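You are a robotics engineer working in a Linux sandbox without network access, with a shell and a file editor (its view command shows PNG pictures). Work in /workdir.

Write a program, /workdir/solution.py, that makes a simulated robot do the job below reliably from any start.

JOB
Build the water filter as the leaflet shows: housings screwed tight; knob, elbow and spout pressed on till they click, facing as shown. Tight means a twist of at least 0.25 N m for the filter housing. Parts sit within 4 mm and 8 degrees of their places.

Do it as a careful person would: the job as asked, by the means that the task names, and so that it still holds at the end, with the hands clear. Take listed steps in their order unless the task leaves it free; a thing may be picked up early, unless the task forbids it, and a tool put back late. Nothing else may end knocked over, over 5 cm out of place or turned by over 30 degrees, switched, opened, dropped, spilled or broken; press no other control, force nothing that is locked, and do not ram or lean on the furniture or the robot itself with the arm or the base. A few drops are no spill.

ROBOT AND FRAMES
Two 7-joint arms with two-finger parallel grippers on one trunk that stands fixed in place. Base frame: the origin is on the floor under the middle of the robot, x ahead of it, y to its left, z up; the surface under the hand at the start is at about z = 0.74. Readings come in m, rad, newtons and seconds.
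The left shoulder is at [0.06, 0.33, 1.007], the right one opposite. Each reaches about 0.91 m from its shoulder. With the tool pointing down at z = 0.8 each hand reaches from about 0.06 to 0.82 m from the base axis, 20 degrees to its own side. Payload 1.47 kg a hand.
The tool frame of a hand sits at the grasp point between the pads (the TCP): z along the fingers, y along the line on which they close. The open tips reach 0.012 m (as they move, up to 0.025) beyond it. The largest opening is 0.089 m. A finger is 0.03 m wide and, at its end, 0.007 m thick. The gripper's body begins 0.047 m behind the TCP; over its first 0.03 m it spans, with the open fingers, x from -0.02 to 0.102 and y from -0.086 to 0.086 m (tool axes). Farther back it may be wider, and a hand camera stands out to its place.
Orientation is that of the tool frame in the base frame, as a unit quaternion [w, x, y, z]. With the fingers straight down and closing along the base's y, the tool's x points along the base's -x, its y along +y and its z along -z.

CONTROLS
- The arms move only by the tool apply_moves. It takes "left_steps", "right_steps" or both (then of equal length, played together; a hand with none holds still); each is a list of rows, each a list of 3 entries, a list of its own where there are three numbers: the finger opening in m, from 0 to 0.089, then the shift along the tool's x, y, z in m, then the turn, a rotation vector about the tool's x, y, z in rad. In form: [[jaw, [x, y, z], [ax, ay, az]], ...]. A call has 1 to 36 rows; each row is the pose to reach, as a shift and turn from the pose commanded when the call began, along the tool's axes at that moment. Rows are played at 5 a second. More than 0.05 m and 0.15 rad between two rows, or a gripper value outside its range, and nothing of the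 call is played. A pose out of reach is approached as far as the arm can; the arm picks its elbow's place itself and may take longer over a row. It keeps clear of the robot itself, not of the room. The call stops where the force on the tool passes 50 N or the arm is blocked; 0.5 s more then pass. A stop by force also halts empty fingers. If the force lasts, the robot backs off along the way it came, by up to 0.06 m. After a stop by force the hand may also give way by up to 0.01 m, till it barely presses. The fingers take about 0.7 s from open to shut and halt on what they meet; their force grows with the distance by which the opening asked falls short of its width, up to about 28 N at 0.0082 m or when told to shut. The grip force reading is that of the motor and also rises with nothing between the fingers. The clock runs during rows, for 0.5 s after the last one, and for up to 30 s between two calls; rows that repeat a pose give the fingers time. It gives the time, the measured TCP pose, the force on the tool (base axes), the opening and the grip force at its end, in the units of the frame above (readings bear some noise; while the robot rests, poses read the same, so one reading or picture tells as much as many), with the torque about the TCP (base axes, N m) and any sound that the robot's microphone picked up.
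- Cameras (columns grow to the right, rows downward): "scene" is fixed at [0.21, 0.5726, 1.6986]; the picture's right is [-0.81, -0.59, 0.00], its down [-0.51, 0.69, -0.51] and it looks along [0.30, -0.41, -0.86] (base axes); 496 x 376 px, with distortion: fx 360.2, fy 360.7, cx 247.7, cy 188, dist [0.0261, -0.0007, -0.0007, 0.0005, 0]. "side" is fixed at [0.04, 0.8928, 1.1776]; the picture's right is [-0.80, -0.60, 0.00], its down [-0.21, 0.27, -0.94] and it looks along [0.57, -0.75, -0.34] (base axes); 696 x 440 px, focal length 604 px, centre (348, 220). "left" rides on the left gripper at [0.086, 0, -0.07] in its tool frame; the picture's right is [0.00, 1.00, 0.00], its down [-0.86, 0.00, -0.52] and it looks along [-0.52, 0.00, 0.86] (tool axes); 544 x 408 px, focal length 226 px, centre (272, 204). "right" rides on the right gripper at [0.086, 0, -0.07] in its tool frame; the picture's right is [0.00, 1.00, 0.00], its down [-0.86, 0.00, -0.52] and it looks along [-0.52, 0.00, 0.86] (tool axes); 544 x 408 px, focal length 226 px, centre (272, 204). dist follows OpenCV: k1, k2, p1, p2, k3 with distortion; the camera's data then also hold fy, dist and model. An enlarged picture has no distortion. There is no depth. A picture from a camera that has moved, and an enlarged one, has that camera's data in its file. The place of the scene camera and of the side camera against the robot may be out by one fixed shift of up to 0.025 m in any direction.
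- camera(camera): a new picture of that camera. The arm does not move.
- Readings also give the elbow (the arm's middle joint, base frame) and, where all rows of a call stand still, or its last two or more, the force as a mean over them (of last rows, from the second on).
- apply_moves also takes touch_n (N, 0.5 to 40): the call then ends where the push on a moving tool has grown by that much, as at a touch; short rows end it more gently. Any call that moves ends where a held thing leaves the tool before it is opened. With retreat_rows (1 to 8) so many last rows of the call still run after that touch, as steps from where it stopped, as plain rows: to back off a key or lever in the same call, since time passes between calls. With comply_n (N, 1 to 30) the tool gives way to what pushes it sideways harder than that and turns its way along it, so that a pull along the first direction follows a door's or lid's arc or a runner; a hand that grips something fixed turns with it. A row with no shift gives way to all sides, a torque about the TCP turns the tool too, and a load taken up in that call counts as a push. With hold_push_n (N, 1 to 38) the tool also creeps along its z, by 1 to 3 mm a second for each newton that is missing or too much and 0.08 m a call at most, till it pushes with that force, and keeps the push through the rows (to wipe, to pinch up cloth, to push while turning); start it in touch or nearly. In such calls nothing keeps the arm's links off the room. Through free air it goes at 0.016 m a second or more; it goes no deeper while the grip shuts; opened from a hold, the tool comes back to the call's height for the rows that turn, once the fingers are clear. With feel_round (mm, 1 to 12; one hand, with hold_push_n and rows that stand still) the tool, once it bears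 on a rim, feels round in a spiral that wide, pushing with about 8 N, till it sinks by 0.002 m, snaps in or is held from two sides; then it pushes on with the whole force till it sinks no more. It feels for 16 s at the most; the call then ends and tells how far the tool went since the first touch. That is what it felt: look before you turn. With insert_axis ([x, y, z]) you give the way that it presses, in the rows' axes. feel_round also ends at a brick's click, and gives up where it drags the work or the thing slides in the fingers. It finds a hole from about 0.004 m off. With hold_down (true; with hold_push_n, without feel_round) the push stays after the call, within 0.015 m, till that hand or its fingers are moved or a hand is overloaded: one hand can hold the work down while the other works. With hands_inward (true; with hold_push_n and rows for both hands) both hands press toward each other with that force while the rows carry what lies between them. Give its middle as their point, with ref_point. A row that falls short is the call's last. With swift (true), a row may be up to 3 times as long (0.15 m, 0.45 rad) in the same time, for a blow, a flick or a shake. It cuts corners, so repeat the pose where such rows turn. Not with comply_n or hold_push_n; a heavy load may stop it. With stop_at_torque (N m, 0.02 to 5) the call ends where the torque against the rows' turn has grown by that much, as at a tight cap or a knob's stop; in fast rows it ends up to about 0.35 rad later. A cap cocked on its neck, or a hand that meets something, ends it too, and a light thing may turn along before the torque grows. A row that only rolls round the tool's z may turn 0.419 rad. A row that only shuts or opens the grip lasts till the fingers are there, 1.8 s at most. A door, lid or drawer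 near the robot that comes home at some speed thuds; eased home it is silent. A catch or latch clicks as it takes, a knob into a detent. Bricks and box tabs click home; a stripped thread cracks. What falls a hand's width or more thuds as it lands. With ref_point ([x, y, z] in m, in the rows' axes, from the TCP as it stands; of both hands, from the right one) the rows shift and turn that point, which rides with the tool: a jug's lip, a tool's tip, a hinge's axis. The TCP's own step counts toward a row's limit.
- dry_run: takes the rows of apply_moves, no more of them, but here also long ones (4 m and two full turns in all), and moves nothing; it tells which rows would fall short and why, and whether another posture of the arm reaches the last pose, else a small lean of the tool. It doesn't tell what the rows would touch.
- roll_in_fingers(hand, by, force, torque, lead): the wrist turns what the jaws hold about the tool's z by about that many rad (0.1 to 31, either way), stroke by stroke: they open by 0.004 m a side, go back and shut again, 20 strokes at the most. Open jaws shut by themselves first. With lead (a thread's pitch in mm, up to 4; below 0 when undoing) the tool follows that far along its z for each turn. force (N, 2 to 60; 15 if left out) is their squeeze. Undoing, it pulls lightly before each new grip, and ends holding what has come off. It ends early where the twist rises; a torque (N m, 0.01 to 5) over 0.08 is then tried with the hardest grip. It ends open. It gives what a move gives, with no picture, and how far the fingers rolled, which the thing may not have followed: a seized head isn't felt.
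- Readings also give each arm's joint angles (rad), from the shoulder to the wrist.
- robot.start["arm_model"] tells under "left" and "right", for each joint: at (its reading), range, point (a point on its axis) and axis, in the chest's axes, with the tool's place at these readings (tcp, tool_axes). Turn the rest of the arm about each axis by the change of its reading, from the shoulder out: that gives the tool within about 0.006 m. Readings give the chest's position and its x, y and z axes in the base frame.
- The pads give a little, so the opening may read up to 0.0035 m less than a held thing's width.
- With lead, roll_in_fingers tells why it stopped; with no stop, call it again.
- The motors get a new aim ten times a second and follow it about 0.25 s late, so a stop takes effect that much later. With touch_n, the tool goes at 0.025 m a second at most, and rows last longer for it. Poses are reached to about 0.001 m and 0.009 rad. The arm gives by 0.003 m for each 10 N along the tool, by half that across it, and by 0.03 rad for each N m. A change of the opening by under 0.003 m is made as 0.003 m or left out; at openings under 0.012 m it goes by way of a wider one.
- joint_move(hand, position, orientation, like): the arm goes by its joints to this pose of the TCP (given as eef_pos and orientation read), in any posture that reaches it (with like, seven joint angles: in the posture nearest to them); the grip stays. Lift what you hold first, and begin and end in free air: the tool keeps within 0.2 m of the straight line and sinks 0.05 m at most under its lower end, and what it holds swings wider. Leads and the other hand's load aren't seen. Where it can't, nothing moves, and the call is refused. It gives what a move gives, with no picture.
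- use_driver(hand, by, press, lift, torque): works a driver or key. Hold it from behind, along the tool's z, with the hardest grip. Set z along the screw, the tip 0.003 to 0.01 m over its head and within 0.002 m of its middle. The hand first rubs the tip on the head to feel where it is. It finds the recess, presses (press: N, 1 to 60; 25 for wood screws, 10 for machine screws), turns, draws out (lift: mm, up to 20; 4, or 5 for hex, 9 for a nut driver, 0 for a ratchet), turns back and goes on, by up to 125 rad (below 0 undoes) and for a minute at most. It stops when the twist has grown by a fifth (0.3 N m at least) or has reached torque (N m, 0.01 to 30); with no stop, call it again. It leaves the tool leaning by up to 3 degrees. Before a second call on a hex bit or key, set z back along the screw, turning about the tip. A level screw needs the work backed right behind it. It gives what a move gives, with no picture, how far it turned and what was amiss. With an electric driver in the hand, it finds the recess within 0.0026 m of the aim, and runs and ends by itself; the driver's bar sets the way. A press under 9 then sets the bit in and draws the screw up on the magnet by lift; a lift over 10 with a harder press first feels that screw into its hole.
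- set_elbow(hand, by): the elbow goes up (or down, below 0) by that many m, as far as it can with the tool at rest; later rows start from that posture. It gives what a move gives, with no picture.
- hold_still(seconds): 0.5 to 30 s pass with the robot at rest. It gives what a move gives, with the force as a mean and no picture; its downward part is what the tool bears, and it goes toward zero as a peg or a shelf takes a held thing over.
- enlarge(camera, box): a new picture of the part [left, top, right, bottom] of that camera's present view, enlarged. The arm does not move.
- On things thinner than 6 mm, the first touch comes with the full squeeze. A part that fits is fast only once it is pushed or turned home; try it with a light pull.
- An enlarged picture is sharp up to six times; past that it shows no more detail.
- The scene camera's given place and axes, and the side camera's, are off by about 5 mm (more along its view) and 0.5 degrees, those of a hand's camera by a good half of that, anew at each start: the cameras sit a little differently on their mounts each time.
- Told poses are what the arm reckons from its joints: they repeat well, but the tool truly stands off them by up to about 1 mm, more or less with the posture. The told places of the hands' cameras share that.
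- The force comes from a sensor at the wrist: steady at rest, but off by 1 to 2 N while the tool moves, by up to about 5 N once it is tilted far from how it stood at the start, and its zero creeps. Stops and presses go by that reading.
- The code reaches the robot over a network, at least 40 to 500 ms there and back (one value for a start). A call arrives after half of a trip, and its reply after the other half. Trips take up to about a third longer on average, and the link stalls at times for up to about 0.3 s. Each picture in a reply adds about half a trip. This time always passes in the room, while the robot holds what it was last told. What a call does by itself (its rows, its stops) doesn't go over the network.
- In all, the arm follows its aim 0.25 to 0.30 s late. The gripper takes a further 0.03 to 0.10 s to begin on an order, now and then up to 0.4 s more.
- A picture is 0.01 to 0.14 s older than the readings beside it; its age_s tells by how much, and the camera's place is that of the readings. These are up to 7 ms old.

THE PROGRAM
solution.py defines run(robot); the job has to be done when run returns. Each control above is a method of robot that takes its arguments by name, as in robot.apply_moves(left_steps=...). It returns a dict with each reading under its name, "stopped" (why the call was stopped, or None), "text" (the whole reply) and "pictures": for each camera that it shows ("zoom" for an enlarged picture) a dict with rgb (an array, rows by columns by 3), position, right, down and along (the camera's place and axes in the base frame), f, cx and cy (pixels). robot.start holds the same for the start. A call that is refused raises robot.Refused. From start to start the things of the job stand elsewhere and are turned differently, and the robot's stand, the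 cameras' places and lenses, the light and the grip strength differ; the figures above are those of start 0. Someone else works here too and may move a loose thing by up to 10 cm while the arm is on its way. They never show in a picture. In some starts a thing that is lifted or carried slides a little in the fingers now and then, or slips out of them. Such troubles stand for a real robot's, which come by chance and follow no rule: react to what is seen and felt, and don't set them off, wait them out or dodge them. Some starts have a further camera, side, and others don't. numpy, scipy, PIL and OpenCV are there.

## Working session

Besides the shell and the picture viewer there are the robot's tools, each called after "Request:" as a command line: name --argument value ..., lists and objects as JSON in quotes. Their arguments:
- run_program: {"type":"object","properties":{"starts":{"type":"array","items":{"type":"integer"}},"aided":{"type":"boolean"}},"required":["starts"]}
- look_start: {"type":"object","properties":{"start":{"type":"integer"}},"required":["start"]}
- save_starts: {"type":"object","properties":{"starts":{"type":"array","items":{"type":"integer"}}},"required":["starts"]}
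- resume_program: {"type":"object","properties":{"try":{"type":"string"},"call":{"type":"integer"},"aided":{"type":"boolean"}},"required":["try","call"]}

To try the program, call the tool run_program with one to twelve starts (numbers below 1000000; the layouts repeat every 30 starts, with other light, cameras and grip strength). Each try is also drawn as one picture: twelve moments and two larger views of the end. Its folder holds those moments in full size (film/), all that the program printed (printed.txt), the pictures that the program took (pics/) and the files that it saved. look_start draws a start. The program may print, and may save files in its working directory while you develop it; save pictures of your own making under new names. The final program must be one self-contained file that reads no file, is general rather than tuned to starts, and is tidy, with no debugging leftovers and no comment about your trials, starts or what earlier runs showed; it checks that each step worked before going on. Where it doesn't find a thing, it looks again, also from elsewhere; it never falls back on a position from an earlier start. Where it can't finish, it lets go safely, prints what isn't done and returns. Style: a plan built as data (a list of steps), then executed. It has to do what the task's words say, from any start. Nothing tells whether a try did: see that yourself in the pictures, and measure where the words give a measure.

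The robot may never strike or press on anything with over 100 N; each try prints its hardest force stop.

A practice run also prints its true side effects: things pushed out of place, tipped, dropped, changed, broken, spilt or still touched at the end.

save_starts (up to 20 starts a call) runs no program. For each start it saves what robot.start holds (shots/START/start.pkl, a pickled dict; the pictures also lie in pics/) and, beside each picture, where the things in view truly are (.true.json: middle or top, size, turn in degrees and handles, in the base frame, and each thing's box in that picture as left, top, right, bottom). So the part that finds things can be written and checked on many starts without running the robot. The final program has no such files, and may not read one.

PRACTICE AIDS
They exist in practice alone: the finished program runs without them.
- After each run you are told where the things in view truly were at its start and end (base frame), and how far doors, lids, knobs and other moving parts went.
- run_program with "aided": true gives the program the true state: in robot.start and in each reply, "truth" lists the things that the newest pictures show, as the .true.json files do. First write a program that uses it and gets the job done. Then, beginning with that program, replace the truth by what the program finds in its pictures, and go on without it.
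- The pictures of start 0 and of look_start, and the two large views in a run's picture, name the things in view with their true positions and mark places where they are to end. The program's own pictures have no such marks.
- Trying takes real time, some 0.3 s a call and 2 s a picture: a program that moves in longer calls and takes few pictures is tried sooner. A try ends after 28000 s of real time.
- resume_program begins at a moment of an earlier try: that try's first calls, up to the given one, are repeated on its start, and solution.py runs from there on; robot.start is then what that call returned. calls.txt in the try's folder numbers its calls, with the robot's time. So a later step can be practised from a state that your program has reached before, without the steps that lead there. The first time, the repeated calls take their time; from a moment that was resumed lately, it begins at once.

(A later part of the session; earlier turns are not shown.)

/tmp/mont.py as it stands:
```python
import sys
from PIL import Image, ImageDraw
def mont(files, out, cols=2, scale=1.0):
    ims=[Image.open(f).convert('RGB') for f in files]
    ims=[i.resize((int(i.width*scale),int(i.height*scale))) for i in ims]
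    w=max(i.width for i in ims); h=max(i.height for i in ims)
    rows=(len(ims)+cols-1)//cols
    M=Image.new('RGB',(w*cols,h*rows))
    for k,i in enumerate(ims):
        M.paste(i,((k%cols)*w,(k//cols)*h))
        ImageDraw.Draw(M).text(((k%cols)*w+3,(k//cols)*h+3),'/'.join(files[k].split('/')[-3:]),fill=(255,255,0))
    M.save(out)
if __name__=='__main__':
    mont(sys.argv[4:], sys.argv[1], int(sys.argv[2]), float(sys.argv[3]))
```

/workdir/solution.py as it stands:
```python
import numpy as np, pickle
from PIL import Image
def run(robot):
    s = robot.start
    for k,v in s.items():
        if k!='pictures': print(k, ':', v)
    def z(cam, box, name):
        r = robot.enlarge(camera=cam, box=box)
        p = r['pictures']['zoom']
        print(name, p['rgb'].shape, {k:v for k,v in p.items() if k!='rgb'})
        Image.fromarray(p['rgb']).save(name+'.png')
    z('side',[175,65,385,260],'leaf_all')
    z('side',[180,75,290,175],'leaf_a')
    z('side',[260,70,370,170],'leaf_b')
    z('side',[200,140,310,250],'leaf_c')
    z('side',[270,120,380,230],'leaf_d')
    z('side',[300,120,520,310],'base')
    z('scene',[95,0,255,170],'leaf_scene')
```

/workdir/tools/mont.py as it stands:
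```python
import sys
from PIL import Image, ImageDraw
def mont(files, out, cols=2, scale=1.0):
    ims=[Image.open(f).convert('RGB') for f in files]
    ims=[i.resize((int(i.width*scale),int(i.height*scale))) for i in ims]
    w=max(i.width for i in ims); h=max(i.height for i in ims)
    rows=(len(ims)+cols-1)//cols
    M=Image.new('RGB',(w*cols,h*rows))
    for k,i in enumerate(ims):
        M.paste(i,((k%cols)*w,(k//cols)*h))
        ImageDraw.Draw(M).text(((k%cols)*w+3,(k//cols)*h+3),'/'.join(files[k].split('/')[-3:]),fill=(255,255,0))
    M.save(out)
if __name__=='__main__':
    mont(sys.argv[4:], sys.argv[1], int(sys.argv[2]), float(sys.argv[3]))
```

View /tmp/m1.png

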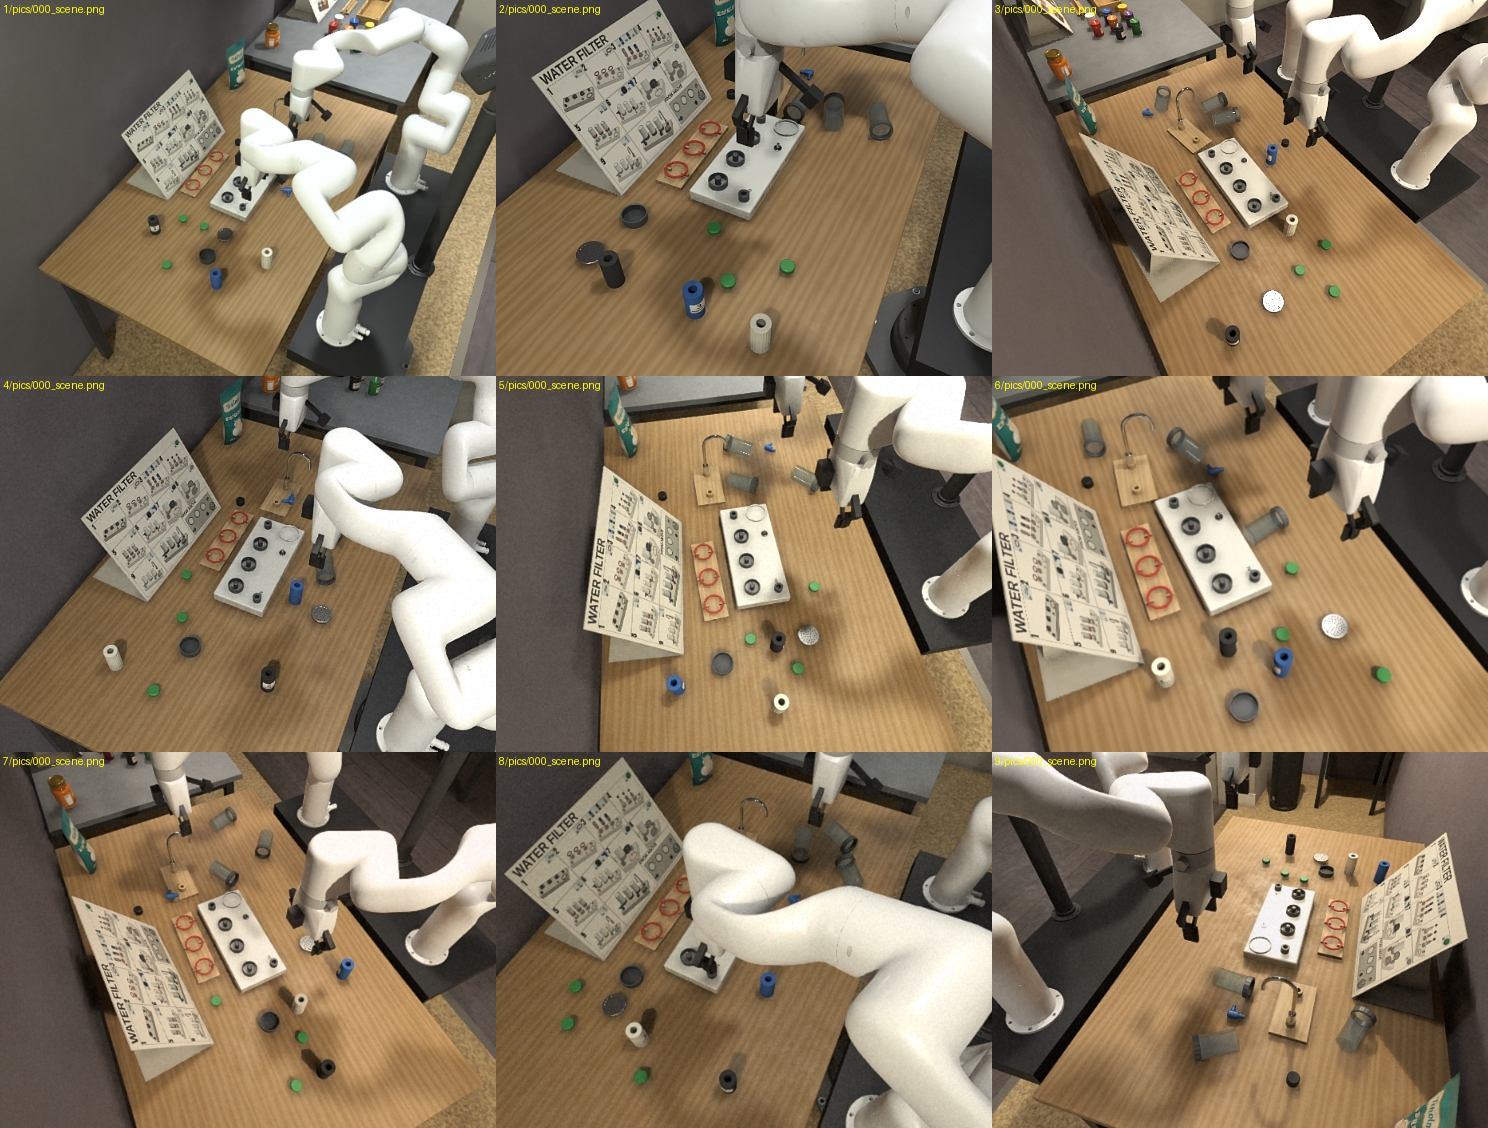

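View /tmp/m2.png

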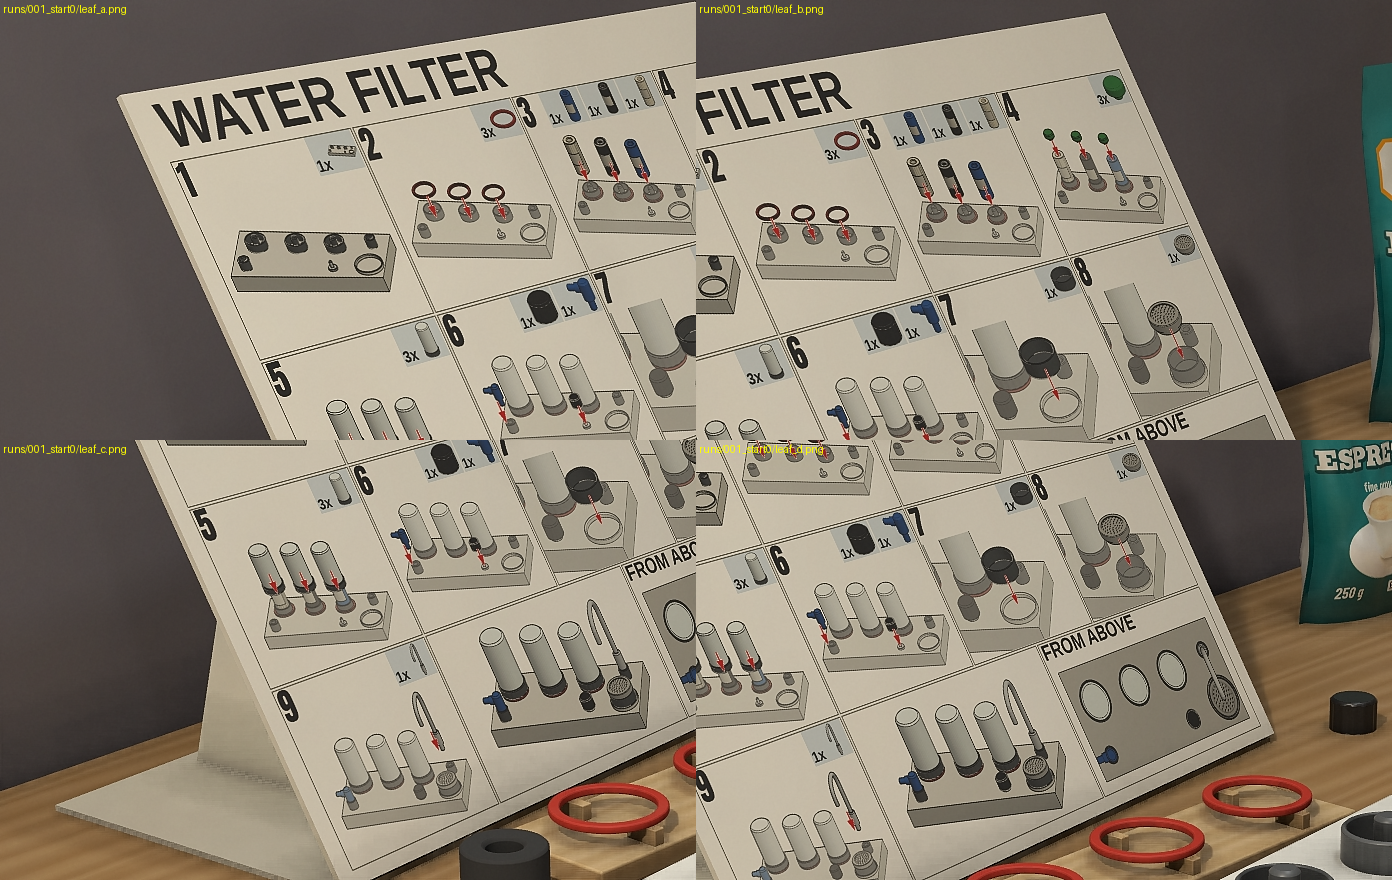

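View /tmp/m3.png

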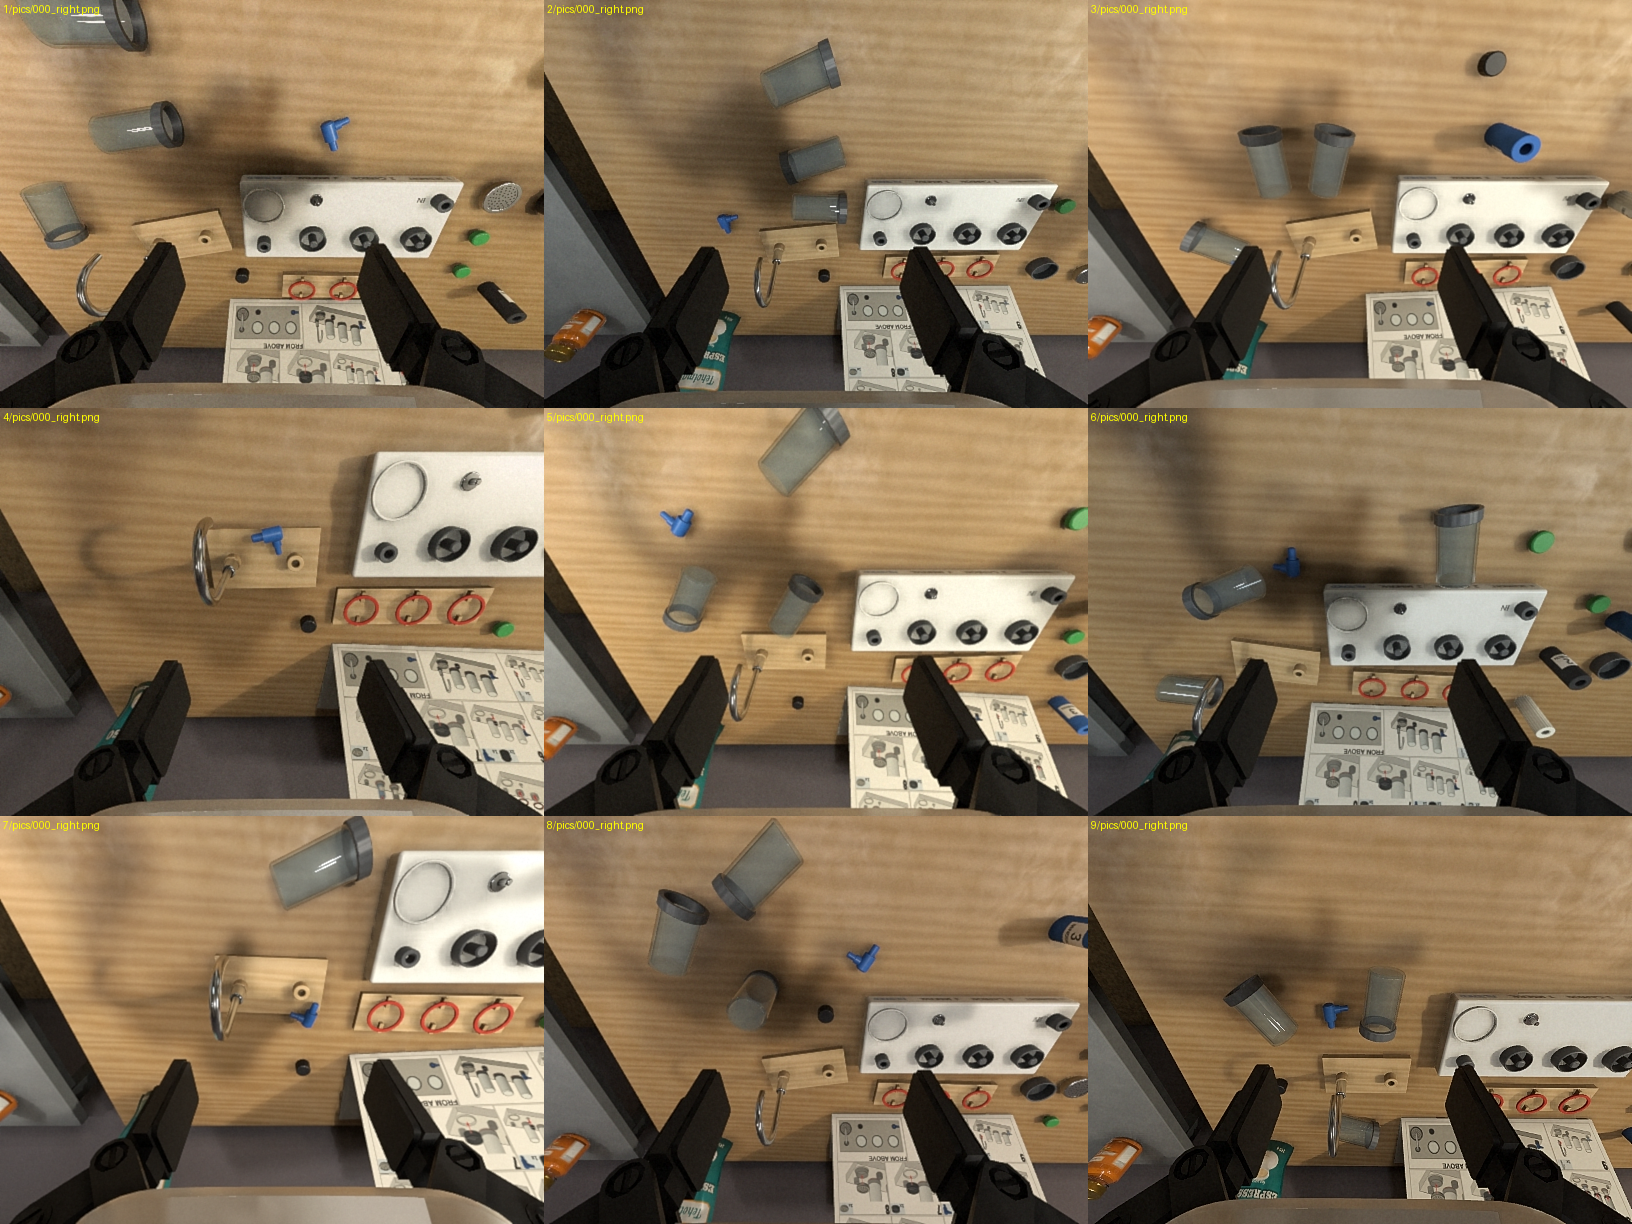

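Request:
save_starts --starts '[10,11,12,13,14,15,16,17,18,19]'

```text
shots/10: start.pkl, pics/000_scene.true.json, pics/000_right.true.json, pics/000_left.true.json, pics/000_side.true.json
shots/11: start.pkl, pics/000_scene.true.json, pics/000_right.true.json, pics/000_left.true.json, pics/000_side.true.json
shots/12: start.pkl, pics/000_scene.true.json, pics/000_right.true.json, pics/000_left.true.json, pics/000_side.true.json
shots/13: start.pkl, pics/000_scene.true.json, pics/000_right.true.json, pics/000_left.true.json, pics/000_side.true.json
shots/14: start.pkl, pics/000_scene.true.json, pics/000_right.true.json, pics/000_left.true.json, pics/000_side.true.json
shots/15: start.pkl, pics/000_scene.true.json, pics/000_right.true.json, pics/000_left.true.json, pics/000_side.true.json
shots/16: start.pkl, pics/000_scene.true.json, pics/000_right.true.json, pics/000_left.true.json, pics/000_side.true.json
shots/17: start.pkl, pics/000_scene.true.json, pics/000_right.true.json, pics/000_left.true.json, pics/000_side.true.json
shots/18: start.pkl, pics/000_scene.true.json, pics/000_right.true.json, pics/000_left.true.json, pics/000_side.true.json
shots/19: start.pkl, pics/000_scene.true.json, pics/000_right.true.json, pics/000_left.true.json, pics/000_side.true.json
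```

```bash
cd /workdir; cat > tools/stats.py <<'EOF'
import json,glob,pickle,numpy as np
for s in range(20):
    T={}
    for f in glob.glob(f'shots/{s}/pics/*.true.json'):
        for t in json.load(open(f))['things']:
            T[(t['name'],tuple(t['centre']))]=t
    st=pickle.load(open(f'shots/{s}/start.pkl','rb'))
    print(s,len(T),list(st['pictures']),st['left_eef_pos'],st['right_eef_pos'], st['chest position'])
    o=''
    for (n,c),t in sorted(T.items()):
        if n in('filter housing','inlet elbow','tap knob') or 'spout' in n or (t['tilt']>5):
            o+=f"{n.split()[-1][:4]}({c[0]:.2f},{c[1]:.2f},{c[2]:.3f},y{t['yaw']:.0f},t{t['tilt']}) "
    print('   ',o)
EOF
python3 tools/stats.py
```

```text
0 16 ['scene', 'right', 'left', 'side'] [0.3978, 0.2356, 1.0527] [0.4155, -0.204, 1.057] [0.0001, -0.0002, 1.007]
    hous(0.33,-0.18,0.767,y-130,t92) hous(0.35,-0.04,0.767,y85,t92) hous(0.53,-0.18,0.789,y-90,t0) elbo(0.45,-0.35,0.748,y-37,t90) knob(0.77,-0.24,0.749,y132,t0) 
1 16 ['scene', 'right', 'left', 'side'] [0.4364, 0.1542, 1.0075] [0.4321, -0.167, 1.0017] [0.0001, -0.0002, 1.0068]
    hous(0.30,-0.36,0.767,y-90,t92) hous(0.42,-0.34,0.767,y-81,t92) hous(0.55,-0.51,0.767,y179,t92) elbo(0.43,-0.08,0.748,y-66,t90) knob(0.71,-0.23,0.749,y21,t0) 
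2 16 ['scene', 'right', 'left', 'side'] [0.5369, 0.297, 0.9946] [0.4508, -0.1035, 1.0524] [0.0002, 0.0001, 1.007]
    hous(0.38,-0.12,0.767,y-69,t92) hous(0.50,-0.11,0.767,y108,t92) hous(0.59,-0.10,0.767,y-91,t92) elbo(0.64,-0.28,0.748,y-79,t90) knob(0.79,-0.09,0.749,y24,t0) 
3 16 ['scene', 'right', 'left', 'side'] [0.439, 0.1458, 0.9988] [0.4268, -0.1777, 1.0166] [0.0001, 0.0002, 1.007]
    hous(0.46,-0.22,0.767,y-14,t92) hous(0.46,-0.31,0.767,y2,t92) hous(0.62,-0.44,0.767,y58,t92) elbo(0.69,-0.42,0.748,y47,t90) knob(0.34,-0.01,0.749,y137,t0) 
4 16 ['scene', 'right', 'left', 'side'] [0.3593, 0.1575, 1.0964] [0.6037, -0.2809, 1.0068] [0.0, -0.0001, 1.0071]
    hous(0.37,-0.40,0.767,y142,t92) hous(0.39,-0.23,0.767,y-114,t92) hous(0.39,-0.06,0.767,y-67,t92) elbo(0.59,-0.28,0.760,y-168,t90) knob(0.73,-0.22,0.749,y-75,t0) 
5 16 ['scene', 'right', 'left', 'side'] [0.4179, 0.1989, 1.0768] [0.4441, -0.1301, 1.0232] [0.0002, -0.0, 1.007]
    hous(0.34,-0.15,0.767,y-48,t92) hous(0.53,-0.33,0.767,y148,t92) hous(0.55,-0.17,0.767,y-30,t92) elbo(0.41,-0.33,0.748,y47,t90) knob(0.81,-0.17,0.749,y48,t0) 
6 16 ['scene', 'right', 'left', 'side'] [0.4308, 0.1691, 1.0495] [0.4345, -0.1592, 1.0018] [-0.0001, 0.0, 1.0069]
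    hous(0.43,-0.03,0.767,y10,t92) hous(0.49,-0.36,0.767,y110,t92) hous(0.71,-0.50,0.767,y-98,t92) elbo(0.45,-0.27,0.748,y85,t90) knob(0.77,-0.36,0.749,y14,t0) 
7 16 ['scene', 'right', 'left', 'side'] [0.4786, 0.2385, 0.9945] [0.6067, -0.2466, 0.9945] [-0.0001, -0.0001, 1.007]
    hous(0.31,-0.26,0.767,y-127,t92) hous(0.40,-0.44,0.767,y17,t92) hous(0.51,-0.20,0.767,y-67,t92) elbo(0.69,-0.20,0.760,y72,t91) knob(0.82,-0.19,0.749,y-128,t0) 
8 16 ['scene', 'right', 'left', 'side'] [0.4695, 0.2072, 0.99] [0.4195, -0.1954, 1.0209] [-0.0001, 0.0, 1.0068]
    hous(0.32,-0.26,0.767,y129,t92) hous(0.39,-0.39,0.767,y-31,t92) hous(0.48,-0.29,0.789,y-77,t0) elbo(0.42,-0.13,0.748,y60,t90) knob(0.52,-0.18,0.749,y-102,t0) 
9 16 ['scene', 'right', 'left', 'side'] [0.3914, 0.2471, 1.0772] [0.4381, -0.1502, 0.9898] [-0.0, -0.0001, 1.007]
    hous(0.50,-0.12,0.767,y174,t92) hous(0.51,-0.29,0.767,y30,t92) hous(0.80,-0.17,0.767,y-110,t92) elbo(0.53,-0.19,0.748,y-86,t90) knob(0.69,-0.31,0.749,y-75,t0) 
10 16 ['scene', 'right', 'left', 'side'] [0.4308, 0.1691, 1.012] [0.4166, -0.2022, 1.0599] [-0.0, 0.0001, 1.0069]
    hous(0.45,-0.31,0.767,y-3,t92) hous(0.50,-0.52,0.767,y-156,t92) hous(0.51,-0.40,0.767,y179,t92) elbo(0.63,-0.27,0.760,y59,t90) knob(0.70,-0.20,0.749,y-142,t0) 
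11 16 ['scene', 'right', 'left', 'side'] [0.4626, 0.2674, 0.9964] [0.3788, -0.1001, 1.0953] [0.0001, 0.0001, 1.0069]
    hous(0.40,-0.17,0.767,y157,t92) hous(0.40,0.01,0.767,y-6,t92) hous(0.50,-0.42,0.767,y94,t92) elbo(0.54,-0.10,0.748,y-65,t90) knob(0.61,-0.29,0.749,y48,t0) 
12 16 ['scene', 'right', 'left', 'side'] [0.4605, 0.0443, 1.0152] [0.4283, -0.3192, 1.0324] [0.0001, 0.0001, 1.0069]
    hous(0.39,-0.20,0.767,y-168,t92) hous(0.45,-0.31,0.767,y158,t92) hous(0.68,-0.57,0.767,y-169,t92) elbo(0.70,-0.46,0.748,y96,t90) knob(0.49,-0.49,0.749,y-13,t0) 
13 16 ['scene', 'right', 'left', 'side'] [0.4033, 0.227, 1.0582] [0.445, -0.1274, 1.0434] [-0.0, 0.0, 1.0069]
    hous(0.36,-0.28,0.767,y30,t92) hous(0.39,-0.16,0.767,y-26,t92) hous(0.75,-0.34,0.767,y-152,t92) elbo(0.58,-0.10,0.748,y-82,t90) knob(0.42,-0.01,0.749,y-127,t0) 
14 16 ['scene', 'right', 'left', 'side'] [0.4519, 0.2847, 0.9939] [0.4414, -0.1378, 1.0065] [0.0001, 0.0002, 1.0069]
    hous(0.39,0.08,0.767,y-76,t92) hous(0.54,-0.10,0.767,y-2,t92) hous(0.83,-0.14,0.767,y106,t92) elbo(0.44,-0.29,0.748,y-87,t90) knob(0.40,-0.10,0.749,y177,t0) 
15 16 ['scene', 'right', 'left', 'side'] [0.4107, 0.3412, 1.0209] [0.4544, -0.0878, 1.046] [0.0001, 0.0001, 1.007]
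    hous(0.40,-0.03,0.767,y-38,t92) hous(0.41,-0.18,0.767,y-74,t92) hous(0.54,-0.17,0.767,y8,t92) elbo(0.64,-0.12,0.748,y95,t90) knob(0.73,0.01,0.749,y118,t0) 
16 16 ['scene', 'right', 'left', 'side'] [0.4299, 0.1708, 1.0054] [0.4492, -0.1124, 1.0209] [0.0001, -0.0, 1.007]
    hous(0.35,-0.25,0.767,y102,t92) hous(0.39,-0.39,0.767,y72,t92) hous(0.42,-0.13,0.767,y146,t92) elbo(0.55,-0.26,0.748,y-104,t90) knob(0.54,-0.21,0.749,y27,t0) 
17 16 ['scene', 'right', 'left', 'side'] [0.4071, 0.22, 1.0838] [0.4422, -0.137, 1.0601] [-0.0001, -0.0, 1.007]
    hous(0.36,-0.10,0.767,y129,t92) hous(0.41,-0.28,0.767,y-8,t92) hous(0.52,-0.16,0.789,y-103,t0) elbo(0.73,-0.11,0.748,y-90,t90) knob(0.41,0.05,0.749,y105,t0) 
18 16 ['scene', 'right', 'left', 'side'] [0.4709, 0.2154, 1.0108] [0.5035, -0.2072, 0.9896] [0.0001, 0.0, 1.0069]
    hous(0.34,-0.05,0.767,y111,t92) hous(0.45,-0.21,0.767,y0,t92) hous(0.73,-0.37,0.767,y26,t92) elbo(0.42,-0.04,0.748,y87,t90) knob(0.76,-0.14,0.749,y102,t0) 
19 16 ['scene', 'right', 'left', 'side'] [0.4212, 0.1918, 1.0752] [0.4156, -0.2046, 1.0195] [0.0001, -0.0001, 1.007]
    hous(0.41,-0.15,0.767,y87,t92) hous(0.42,-0.03,0.767,y-176,t92) hous(0.53,-0.33,0.767,y164,t92) elbo(0.70,-0.41,0.748,y71,t90) knob(0.64,-0.47,0.749,y147,t0) 
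```

```bash
cd /workdir; cat > tools/ortho0.py <<'EOF'
import pickle,numpy as np,cv2,sys
from PIL import Image
def proj(c,P):
    d=P-np.array(c['position']); x=d@np.array(c['right']); y=d@np.array(c['down']); z=d@np.array(c['along'])
    x=x/z;y=y/z
    if c.get('dist') is not None:
        k1,k2,p1,p2,k3=c['dist'][:5]; r=x*x+y*y; g=1+k1*r+k2*r*r+k3*r**3
        x,y=x*g+2*p1*x*y+p2*(r+2*x*x), y*g+p1*(r+2*y*y)+2*p2*x*y
    return c['f']*x+c['cx'], c.get('fy',c['f'])*y+c['cy']
ims=[]
for s in range(20):
    st=pickle.load(open(f'shots/{s}/start.pkl','rb'))
    c=st['pictures']['scene']
    print(s,np.round(c['position'],2),c['rgb'].shape,c['f'],c.get('model'),c.get('dist'),'| side',np.round(st['pictures']['side']['position'],2),st['pictures']['side']['f'],'| hand',st['pictures']['left']['f'],st['pictures']['left'].get('dist'),st['pictures']['right']['f'],st['pictures']['left']['rgb'].shape)
    X,Y=np.meshgrid(np.arange(1.05,0.2,-0.0035),np.arange(0.75,-0.7,-0.0035),indexing='ij')
    u,v=proj(c,np.stack([X,Y,X*0+0.75],-1))
    ims.append(cv2.remap(c['rgb'],u.astype('f4'),v.astype('f4'),cv2.INTER_LINEAR))
Image.fromarray(np.vstack([np.hstack(ims[i*4:i*4+4]) for i in range(5)])).save('/tmp/m1.png')
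EOF
python3 tools/ortho0.py
```

```text
0 [0.21 0.57 1.7 ] (376, 496, 3) 360.2 radial [ 0.0261 -0.0007 -0.0007  0.0005  0.    ] | side [0.04 0.89 1.18] 604.4 | hand 226.4 None 226.4 (408, 544, 3)
1 [-0.04  1.04  2.16] (376, 496, 3) 496.4 radial [ 0.0261 -0.0007 -0.0007  0.0005  0.    ] | side [0.2  0.86 1.06] 604.4 | hand 226.4 None 226.4 (408, 544, 3)
2 [0.26 0.89 1.49] (376, 496, 3) 449.6 radial [ 0.0261 -0.0007 -0.0007  0.0005  0.    ] | side [-0.2   1.24  1.11] 604.4 | hand 226.4 None 226.4 (408, 544, 3)
3 [0.9  0.58 1.63] (376, 496, 3) 319.7 radial [ 0.0261 -0.0007 -0.0007  0.0005  0.    ] | side [0.25 0.92 1.09] 575.2 | hand 226.4 None 226.4 (408, 544, 3)
4 [0.21 0.86 1.91] (376, 496, 3) 496.4 radial [ 0.0261 -0.0007 -0.0007  0.0005  0.    ] | side [0.11 0.9  1.09] 604.4 | hand 226.4 None 226.4 (408, 544, 3)
5 [0.67 0.61 1.67] (376, 496, 3) 344.9 radial [ 0.0261 -0.0007 -0.0007  0.0005  0.    ] | side [0.27 0.97 1.15] 572.2 | hand 226.4 None 226.4 (408, 544, 3)
6 [0.78 0.52 1.64] (376, 496, 3) 454.5 radial [ 0.0261 -0.0007 -0.0007  0.0005  0.    ] | side [0.03 0.77 1.1 ] 604.4 | hand 226.4 None 226.4 (408, 544, 3)
7 [0.78 0.54 1.69] (376, 496, 3) 343.9 radial [ 0.0261 -0.0007 -0.0007  0.0005  0.    ] | side [ 0.08 -0.79  1.13] 521.7 | hand 226.4 None 226.4 (408, 544, 3)
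8 [0.27 0.53 1.67] (376, 496, 3) 400.3 radial [ 0.0261 -0.0007 -0.0007  0.0005  0.    ] | side [0.31 0.89 1.17] 535.4 | hand 226.4 None 226.4 (408, 544, 3)
9 [ 0.68 -0.63  1.48] (376, 496, 3) 341.9 radial [ 0.0261 -0.0007 -0.0007  0.0005  0.    ] | side [ 0.22 -1.1   1.14] 604.4 | hand 226.4 None 226.4 (408, 544, 3)
10 [0.21 0.67 1.95] (376, 496, 3) 496.4 radial [ 0.0261 -0.0007 -0.0007  0.0005  0.    ] | side [ 0.09 -0.9   1.1 ] 604.4 | hand 226.4 None 226.4 (408, 544, 3)
11 [ 0.78 -0.61  1.58] (376, 496, 3) 384.6 radial [ 0.0261 -0.0007 -0.0007  0.0005  0.    ] | side [ 0.3  -0.87  1.16] 557.4 | hand 226.4 None 226.4 (408, 544, 3)
12 [0.56 0.93 1.79] (376, 496, 3) 441.2 radial [ 0.0261 -0.0007 -0.0007  0.0005  0.    ] | side [0.01 1.09 1.2 ] 604.4 | hand 226.4 None 226.4 (408, 544, 3)
13 [0.29 0.79 1.61] (376, 496, 3) 308.5 radial [ 0.0261 -0.0007 -0.0007  0.0005  0.    ] | side [ 0.28 -0.81  1.2 ] 593.5 | hand 226.4 None 226.4 (408, 544, 3)
14 [0.26 0.94 1.4 ] (376, 496, 3) 378.1 radial [ 0.0261 -0.0007 -0.0007  0.0005  0.    ] | side [ 0.06 -0.6   1.11] 538.4 | hand 226.4 None 226.4 (408, 544, 3)
15 [0.75 1.01 1.81] (376, 496, 3) 467.7 radial [ 0.0261 -0.0007 -0.0007  0.0005  0.    ] | side [0.42 1.04 1.09] 534.8 | hand 226.4 None 226.4 (408, 544, 3)
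16 [0.84 0.68 1.55] (376, 496, 3) 375.5 radial [ 0.0261 -0.0007 -0.0007  0.0005  0.    ] | side [0.15 1.21 1.41] 604.4 | hand 226.4 None 226.4 (408, 544, 3)
17 [0.3  0.88 1.52] (376, 496, 3) 443.2 radial [ 0.0261 -0.0007 -0.0007  0.0005  0.    ] | side [ 0.03 -1.07  1.2 ] 604.4 | hand 226.4 None 226.4 (408, 544, 3)
18 [ 0.89 -0.52  1.64] (376, 496, 3) 362.4 radial [ 0.0261 -0.0007 -0.0007  0.0005  0.    ] | side [-0.15  1.14  1.4 ] 604.4 | hand 226.4 None 226.4 (408, 544, 3)
19 [ 0.51 -0.83  1.42] (376, 496, 3) 362.9 radial [ 0.0261 -0.0007 -0.0007  0.0005  0.    ] | side [-0.03 -0.77  1.21] 604.4 | hand 226.4 None 226.4 (408, 544, 3)
```

View /tmp/m1.png

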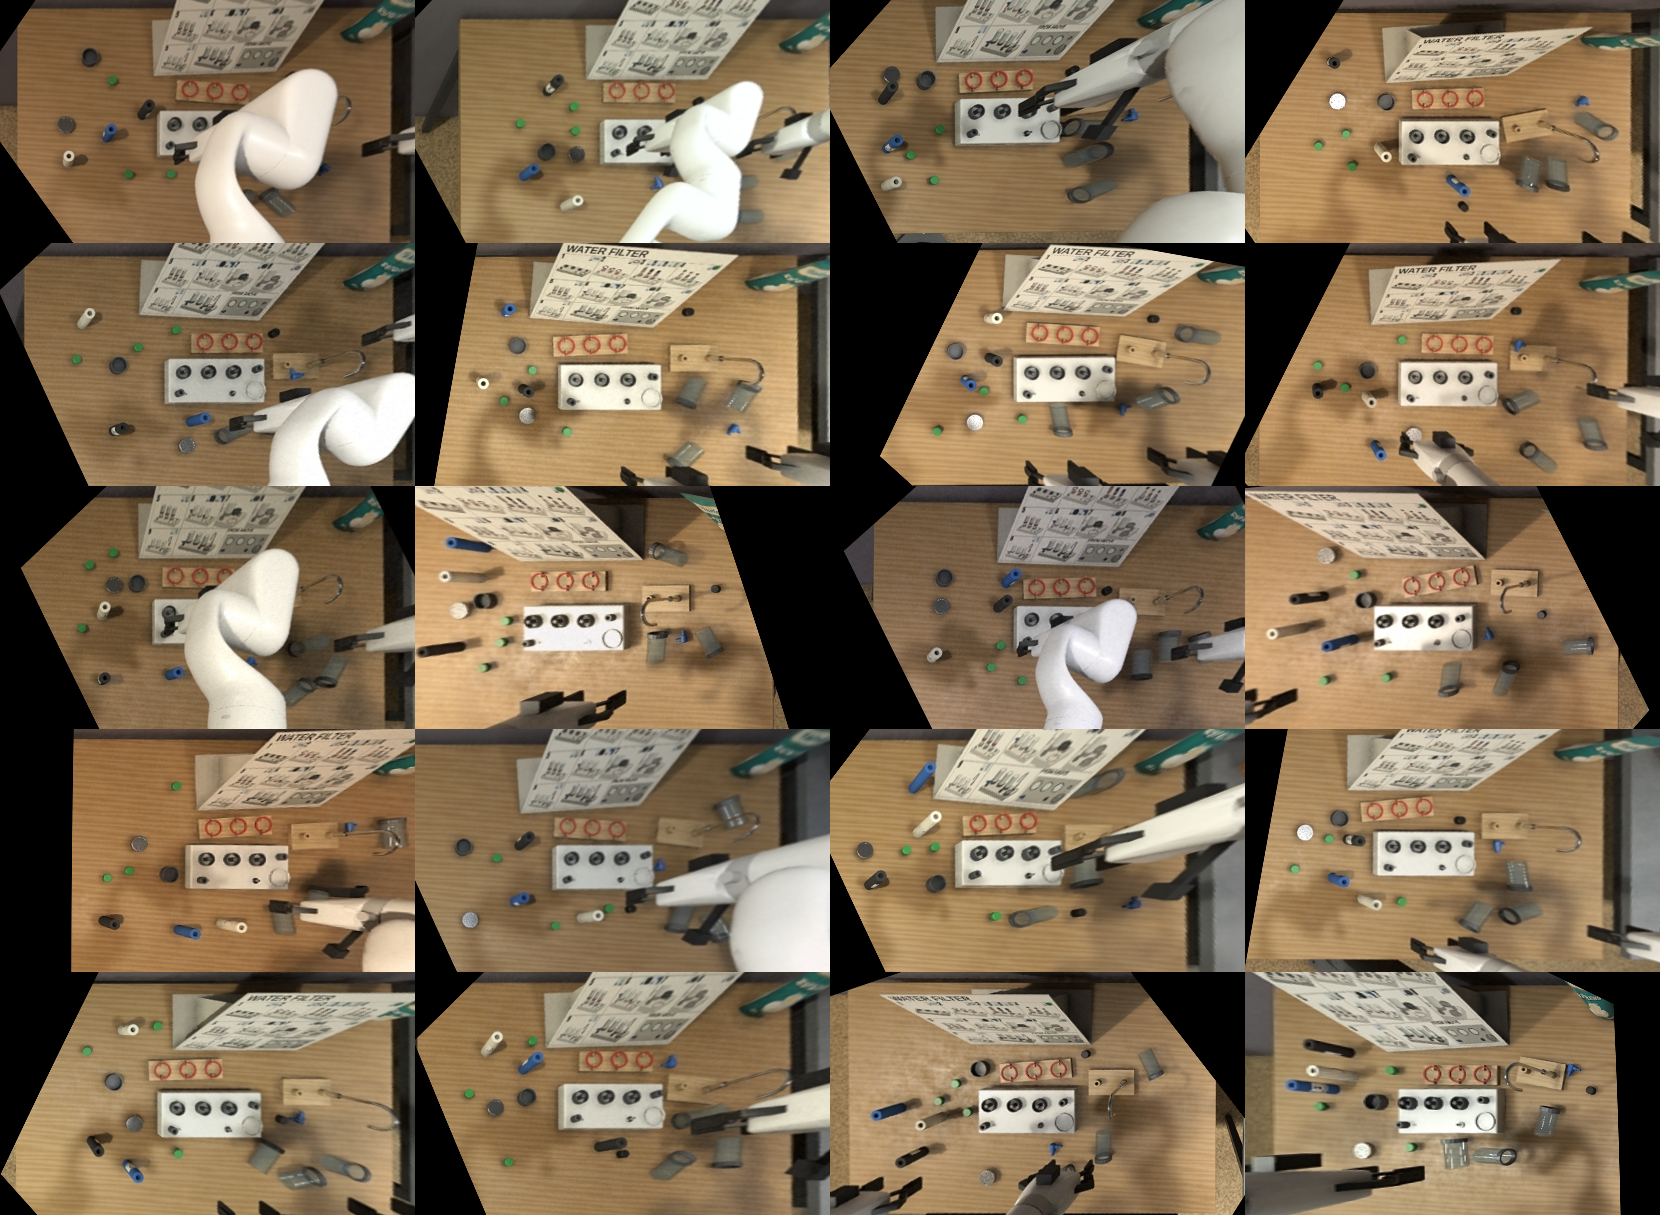

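```bash
cd /workdir; mkdir -p src exp; cat > exp/lib0.py <<'EOF'
import numpy as np, pickle, time, cv2
from PIL import Image
from scipy.spatial.transform import Rotation as Rot
np.set_printoptions(precision=4, suppress=True, linewidth=200)
def qR(q): return Rot.from_quat([q[1],q[2],q[3],q[0]]).as_matrix()
def Rq(R):
    x,y,z,w=Rot.from_matrix(R).as_quat(); return [float(w),float(x),float(y),float(z)]
def rot(axis,deg):
    a={'x':(1,0,0),'y':(0,1,0),'z':(0,0,1)}.get(axis,axis) if isinstance(axis,str) else axis
    a=np.array(a,float); return Rot.from_rotvec(a/np.linalg.norm(a)*np.radians(deg)).as_matrix()
DOWN=np.diag([-1.,1,-1])
def down(yaw=0,pitch=0): return rot('z',yaw)@DOWN@rot('y',pitch)
def proj(c,P):
    d=np.asarray(P)-np.array(c['position']); z=d@np.array(c['along'])
    return np.stack([c['f']*(d@np.array(c['right']))/z+c['cx'], c['f']*(d@np.array(c['down']))/z+c['cy']],-1)
class Arm:
    def __init__(s,robot,side):
        s.robot=robot; s.side=side; s.read(robot.start); s.jaw=0.089; s.n=0
    def read(s,r):
        s.r=r
        if s.side+'_eef_pos' in r:
            s.p=np.array(r[s.side+'_eef_pos']); s.R=qR(r[s.side+'_orientation']); s.w=r[s.side+'_grip_width']; s.F=np.array(r[s.side+'_wrist_force']); s.T=np.array(r[s.side+'_wrist_torque']); s.q=np.array(r[s.side+'_joint angles']); s.gf=r[s.side+'_gripper_force']
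        return r
    def rows(s,p,R,jaw,step,turn):
        d=s.R.T@(np.array(p)-s.p); v=Rot.from_matrix(s.R.T@R).as_rotvec()
        n=max(1,int(np.ceil(max(np.linalg.norm(d)/step,np.linalg.norm(v)/turn))))
        return [[jaw,(d*k/n).tolist(),(v*k/n).tolist()] for k in range(1,n+1)]
    def go(s,p=None,R=None,jaw=None,step=0.04,turn=0.14,say=False,hold=0,**kw):
        p=s.p if p is None else np.array(p,float); R=s.R if R is None else R
        if jaw is not None: s.jaw=jaw
        while True:
            rows=s.rows(p,R,s.jaw,step,turn); rows+= [rows[-1]]*hold
            t=time.time()
            r=s.read(s.robot.apply_moves(**{s.side+'_steps':rows[:36]},**kw))
            if say or r['stopped']: print(s.side,'go',p,'->',s.p,'w',s.w,'gf',s.gf,'F',s.F,'T',s.T,'stop',r['stopped'],s.extra(), 'real %.1f'%(time.time()-t))
            if len(rows)<=36 or r['stopped']: return r
    def extra(s):
        return [l for l in s.r['text'].split('\n') if not l.startswith(('left_','right_','chest','time'))]
    def grip(s,jaw,say=True):
        s.jaw=jaw; r=s.read(s.robot.apply_moves(**{s.side+'_steps':[[jaw,[0,0,0],[0,0,0]]]}))
        if say: print(s.side,'grip',jaw,'w',s.w,'gf',s.gf,'F',s.F,'T',s.T,s.extra())
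        return r
    def cam(s):
        return dict(position=s.p+s.R@[0.086,0,-0.07],right=s.R[:,1],down=s.R@[-0.8551,0,-0.5185],along=s.R@[-0.5185,0,0.8551],f=226.4,cx=272,cy=204)
    def save(s,p,name):
        p=dict(p); p['tcp']=s.p; p['R']=s.R; p['w']=s.w; p['side']=s.side
        pickle.dump(p,open(name+'.pkl','wb')); Image.fromarray(p['rgb']).save(name+'.png'); return p
    def pic(s,name): return s.save(s.robot.camera(camera=s.side)['pictures'][s.side],name)
    def zoom(s,P,rad,name):
        c=s.cam(); u,v=proj(c,P); h=max(34,rad*226.4/((np.array(P)-c['position'])@c['along'])); h=min(h,200); w=h*4/3
        u=np.clip(u,w,544-w); v=np.clip(v,h,408-h)
        return s.save(s.robot.enlarge(camera=s.side,box=[int(u-w),int(v-h),int(u+w),int(v+h)])['pictures']['zoom'],name)
def fixed_zoom(robot,cam,P,rad,name):
    c=robot.start['pictures'].get(cam) or robot.camera(camera=cam)['pictures'][cam]
    H,W=c['rgb'].shape[:2]
    u,v=proj(c,P); h=max(H/12,rad*c['f']/((np.array(P)-c['position'])@c['along'])); w=h*W/H
    u=np.clip(u,w,W-w); v=np.clip(v,h,H-h)
    p=robot.enlarge(camera=cam,box=[int(u-w),int(v-h),int(u+w),int(v+h)])['pictures']['zoom']
    pickle.dump(p,open(name+'.pkl','wb')); Image.fromarray(p['rgb']).save(name+'.png'); return p
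EOF
cat > exp/e1.py <<'EOF'
def run(robot):
    L=Arm(robot,'left'); R=Arm(robot,'right')
    t=time.time()
    r=R.go([0.42,-0.30,1.05],say=True); print(r['text']); print(r.keys(), list(r['pictures']), time.time()-t)
    # leaflet
    L.go([0.66,0.06,1.02],down(0,20),say=True); L.pic('leaf0')
    for i,(b) in enumerate([[130,60,290,180],[260,60,420,180],[130,150,290,270],[260,150,420,270]]):
        L.save(robot.enlarge(camera='left',box=b)['pictures']['zoom'],f'leaf{i+1}')
    L.go([0.56,0.05,0.92],down(0,-20),say=True); L.pic('base0')
    L.zoom([0.60,0.14,0.78],0.04,'neck1'); L.zoom([0.53,0.16,0.78],0.03,'inlet'); L.zoom([0.52,-0.01,0.78],0.025,'stem'); L.zoom([0.53,-0.08,0.78],0.04,'seat'); L.zoom([0.6,-0.09,0.78],0.03,'outlet'); L.zoom([0.711,0.025,0.762],0.04,'ring')
    L.go([0.42,0.33,0.95],down(0),say=True)
    for n,P,rad in [('plug',[0.429,0.314,0.749],0.02),('white',[0.474,0.524,0.777],0.05),('blue',[0.56,0.388,0.777],0.05),('black',[0.638,0.265,0.777],0.05),('grate',[0.601,0.532,0.747],0.035),('cup',[0.831,0.449,0.75],0.035)]:
        L.zoom(P,rad,n); fixed_zoom(robot,'side',P,rad,n+'_side')
    R.go([0.44,-0.33,0.9],down(0),say=True); R.pic('r0'); R.zoom([0.449,-0.351,0.748],0.03,'elbow'); R.zoom([0.525,-0.185,0.789],0.06,'house')
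    R.go([0.36,-0.12,0.95],down(0,-20),say=True); R.zoom([0.351,-0.035,0.767],0.06,'house2'); R.zoom([0.329,-0.185,0.767],0.06,'house3')
    R.go([0.5,-0.22,1.05],down(0),say=True); R.zoom([0.765,-0.244,0.749],0.02,'knob'); R.zoom([0.62,-0.27,0.85],0.12,'spout'); fixed_zoom(robot,'side',[0.6,-0.27,0.84],0.11,'spout_side'); fixed_zoom(robot,'side',[0.765,-0.244,0.749],0.02,'knob_side')
    print(time.time()-t)
EOF
cat exp/lib0.py exp/e1.py > solution.py
```

```text
(no output)
```

Request:
run_program --starts '[0]'

```text
start 0: the program ran to its end; ended at 27 s after 40 calls; force stops 0; side effects: none; picture: runs/004_start0/film.png
truly, at the start (base frame, m): sealing ring middle [0.717, 0.11, 0.762], turned -94.0 degrees; white cartridge middle [0.474, 0.524, 0.777], turned 176.0 degrees; end plug middle [0.429, 0.314, 0.749], turned 124.0 degrees; sealing ring middle [0.711, 0.025, 0.762], turned -94.0 degrees; black cartridge middle [0.638, 0.265, 0.777], turned -27.0 degrees; end plug middle [0.43, 0.169, 0.749], turned 24.0 degrees; sealing ring middle [0.705, -0.06, 0.762], turned -94.0 degrees; blue cartridge middle [0.56, 0.388, 0.777], turned 143.0 degrees; end plug middle [0.752, 0.371, 0.749], turned -52.0 degrees; drip cup middle [0.831, 0.449, 0.75], turned 58.0 degrees; drip grate middle [0.601, 0.532, 0.747], turned 105.0 degrees; filter housing middle [0.525, -0.185, 0.789], turned -90.0 degrees; filter housing middle [0.351, -0.035, 0.767], turned 85.0 degrees; filter housing middle [0.329, -0.185, 0.767], turned -130.0 degrees; tap knob middle [0.765, -0.244, 0.749], turned 132.0 degrees; inlet elbow middle [0.449, -0.351, 0.748], turned -37.0 degrees
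truly, at the end (base frame, m): sealing ring middle [0.717, 0.11, 0.762], turned -94.0 degrees; white cartridge middle [0.474, 0.524, 0.777], turned 176.0 degrees; end plug middle [0.429, 0.314, 0.749], turned 124.0 degrees; sealing ring middle [0.711, 0.025, 0.762], turned -94.0 degrees; black cartridge middle [0.638, 0.265, 0.777], turned -27.0 degrees; end plug middle [0.43, 0.169, 0.749], turned 24.0 degrees; sealing ring middle [0.705, -0.06, 0.762], turned -94.0 degrees; blue cartridge middle [0.56, 0.388, 0.777], turned 143.0 degrees; end plug middle [0.752, 0.371, 0.749], turned -52.0 degrees; drip cup middle [0.831, 0.449, 0.75], turned 58.0 degrees; drip grate middle [0.601, 0.532, 0.747], turned 105.0 degrees; filter housing middle [0.525, -0.185, 0.789], turned -90.0 degrees; filter housing middle [0.351, -0.035, 0.767], turned 85.0 degrees; filter housing middle [0.329, -0.185, 0.767], turned -130.0 degrees; tap knob middle [0.765, -0.244, 0.749], turned 132.0 degrees; inlet elbow middle [0.449, -0.351, 0.748], turned -37.0 degrees
0.0, 0.1, 0.0]
left_wrist_torque: [-0.01, 0.0, 0.0]
left_grip_width: 0.0888
left_gripper_force: 0.1
left_joint angles: [0.632, -0.459, -0.286, 2.215, -0.127, 1.37, -2.745]
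left_elbow: [0.0001, 0.3921, 1.292]
right_eef_pos: [0.4196, -0.2994, 1.0501]
right_orientation: [0.0, 0.0, 1.0, 0.002]
right_wrist_force: [0.1, 0.2, -0.1]
right_wrist_torque: [-0.03, 0.02, 0.0]
right_grip_width: 0.0888
right_gripper_force: 0.1
right_joint angles: [1.253, -0.716, -0.848, 2.166, -0.513, 1.504, -2.56]
right_elbow: [0.0462, -0.4998, 1.251]
right joints allow a turn about the tool's z of: [6.109, -1.222]
chest position: [0.0001, -0.0001, 1.007]
chest axes: [[1.0, 0.0, 0.0], [0.0, 1.0, -0.0001], [0.0, 0.0001, 1.0]]
dict_keys(['stopped', 'text', 'time', 'left_eef_pos', 'left_orientation', 'left_wrist_force', 'left_wrist_torque', 'left_grip_width', 'left_gripper_force', 'left_joint angles', 'left_elbow', 'right_eef_pos', 'right_orientation', 'right_wrist_force', 'right_wrist_torque', 'right_grip_width', 'right_gripper_force', 'right_joint angles', 'right_elbow', "right joints allow a turn about the tool's z of", 'chest position', 'chest axes', 'pictures']) [] 1.4344735145568848
left go [0.66 0.06 1.02] -> [0.6092 0.0942 1.0264] w 0.0888 gf 0.1 F [-0.1 -0.1  0.2] T [ 0.01 -0.03  0.  ] stop None ['left hand out of reach, approached as far as the arm can: row 7 (row 7: the arm is stretched; short by 0.022 m and 0.017 rad)', "left joints allow a turn about the tool's z of: [0.175, -5.934]"] real 3.1
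left go [0.56 0.05 0.92] -> [0.5596 0.0505 0.9216] w 0.0888 gf 0.0 F [0.2 0.  0.1] T [0.01 0.02 0.  ] stop None ["left joints allow a turn about the tool's z of: [0.698, -6.283]"] real 2.2
left go [0.42 0.33 0.95] -> [0.4212 0.3294 0.9491] w 0.0888 gf 0.1 F [ 0.2 -0.4  0.6] T [0.06 0.02 0.01] stop None ["left joints allow a turn about the tool's z of: [0.873, -6.283]"] real 3.3
right go [ 0.44 -0.33  0.9 ] -> [ 0.4399 -0.3313  0.9002] w 0.0888 gf 0.0 F [-0.3 -0.4  0. ] T [ 0.06 -0.04  0.  ] stop None ["right joints allow a turn about the tool's z of: [6.109, -0.698]"] real 1.6
right go [ 0.36 -0.12  0.95] -> [ 0.3601 -0.119   0.9489] w 0.0888 gf 0.0 F [0.3 0.2 0.2] T [-0.04  0.05 -0.01] stop None ["right joints allow a turn about the tool's z of: [6.283, -1.396]"] real 2.1
right go [ 0.5  -0.22  1.05] -> [ 0.4999 -0.2207  1.0507] w 0.0888 gf 0.1 F [ 0.1 -0.1  0.3] T [0.01 0.01 0.  ] stop None ["right joints allow a turn about the tool's z of: [5.76, -1.047]"] real 1.5
53.508068799972534
```

```bash
cd /workdir; cat runs/002*/printed.txt | cut -c1-400; cat runs/002*/calls.txt | head -20 | cut -c1-200
```

```text
cat: 'runs/002*/printed.txt': No such file or directory
cat: 'runs/002*/calls.txt': No such file or directory
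```

```bash
cd /workdir/runs/004_start0; head -8 calls.txt | cut -c1-200; python3 ../../tools/mont.py /tmp/m1.png 3 1 leaf0.png base0.png neck1.png inlet.png stem.png seat.png outlet.png ring.png plug.png; python3 ../../tools/mont.py /tmp/m2.png 3 1 white.png grate.png cup.png r0.png elbow.png house.png house2.png knob.png spout.png;
```

```text
1 1.2 s apply_moves
2 3.6 s apply_moves
3 3.7 s camera
4 4.1 s enlarge
5 4.5 s enlarge
6 4.9 s enlarge
7 5.3 s enlarge
8 7.5 s apply_moves
```

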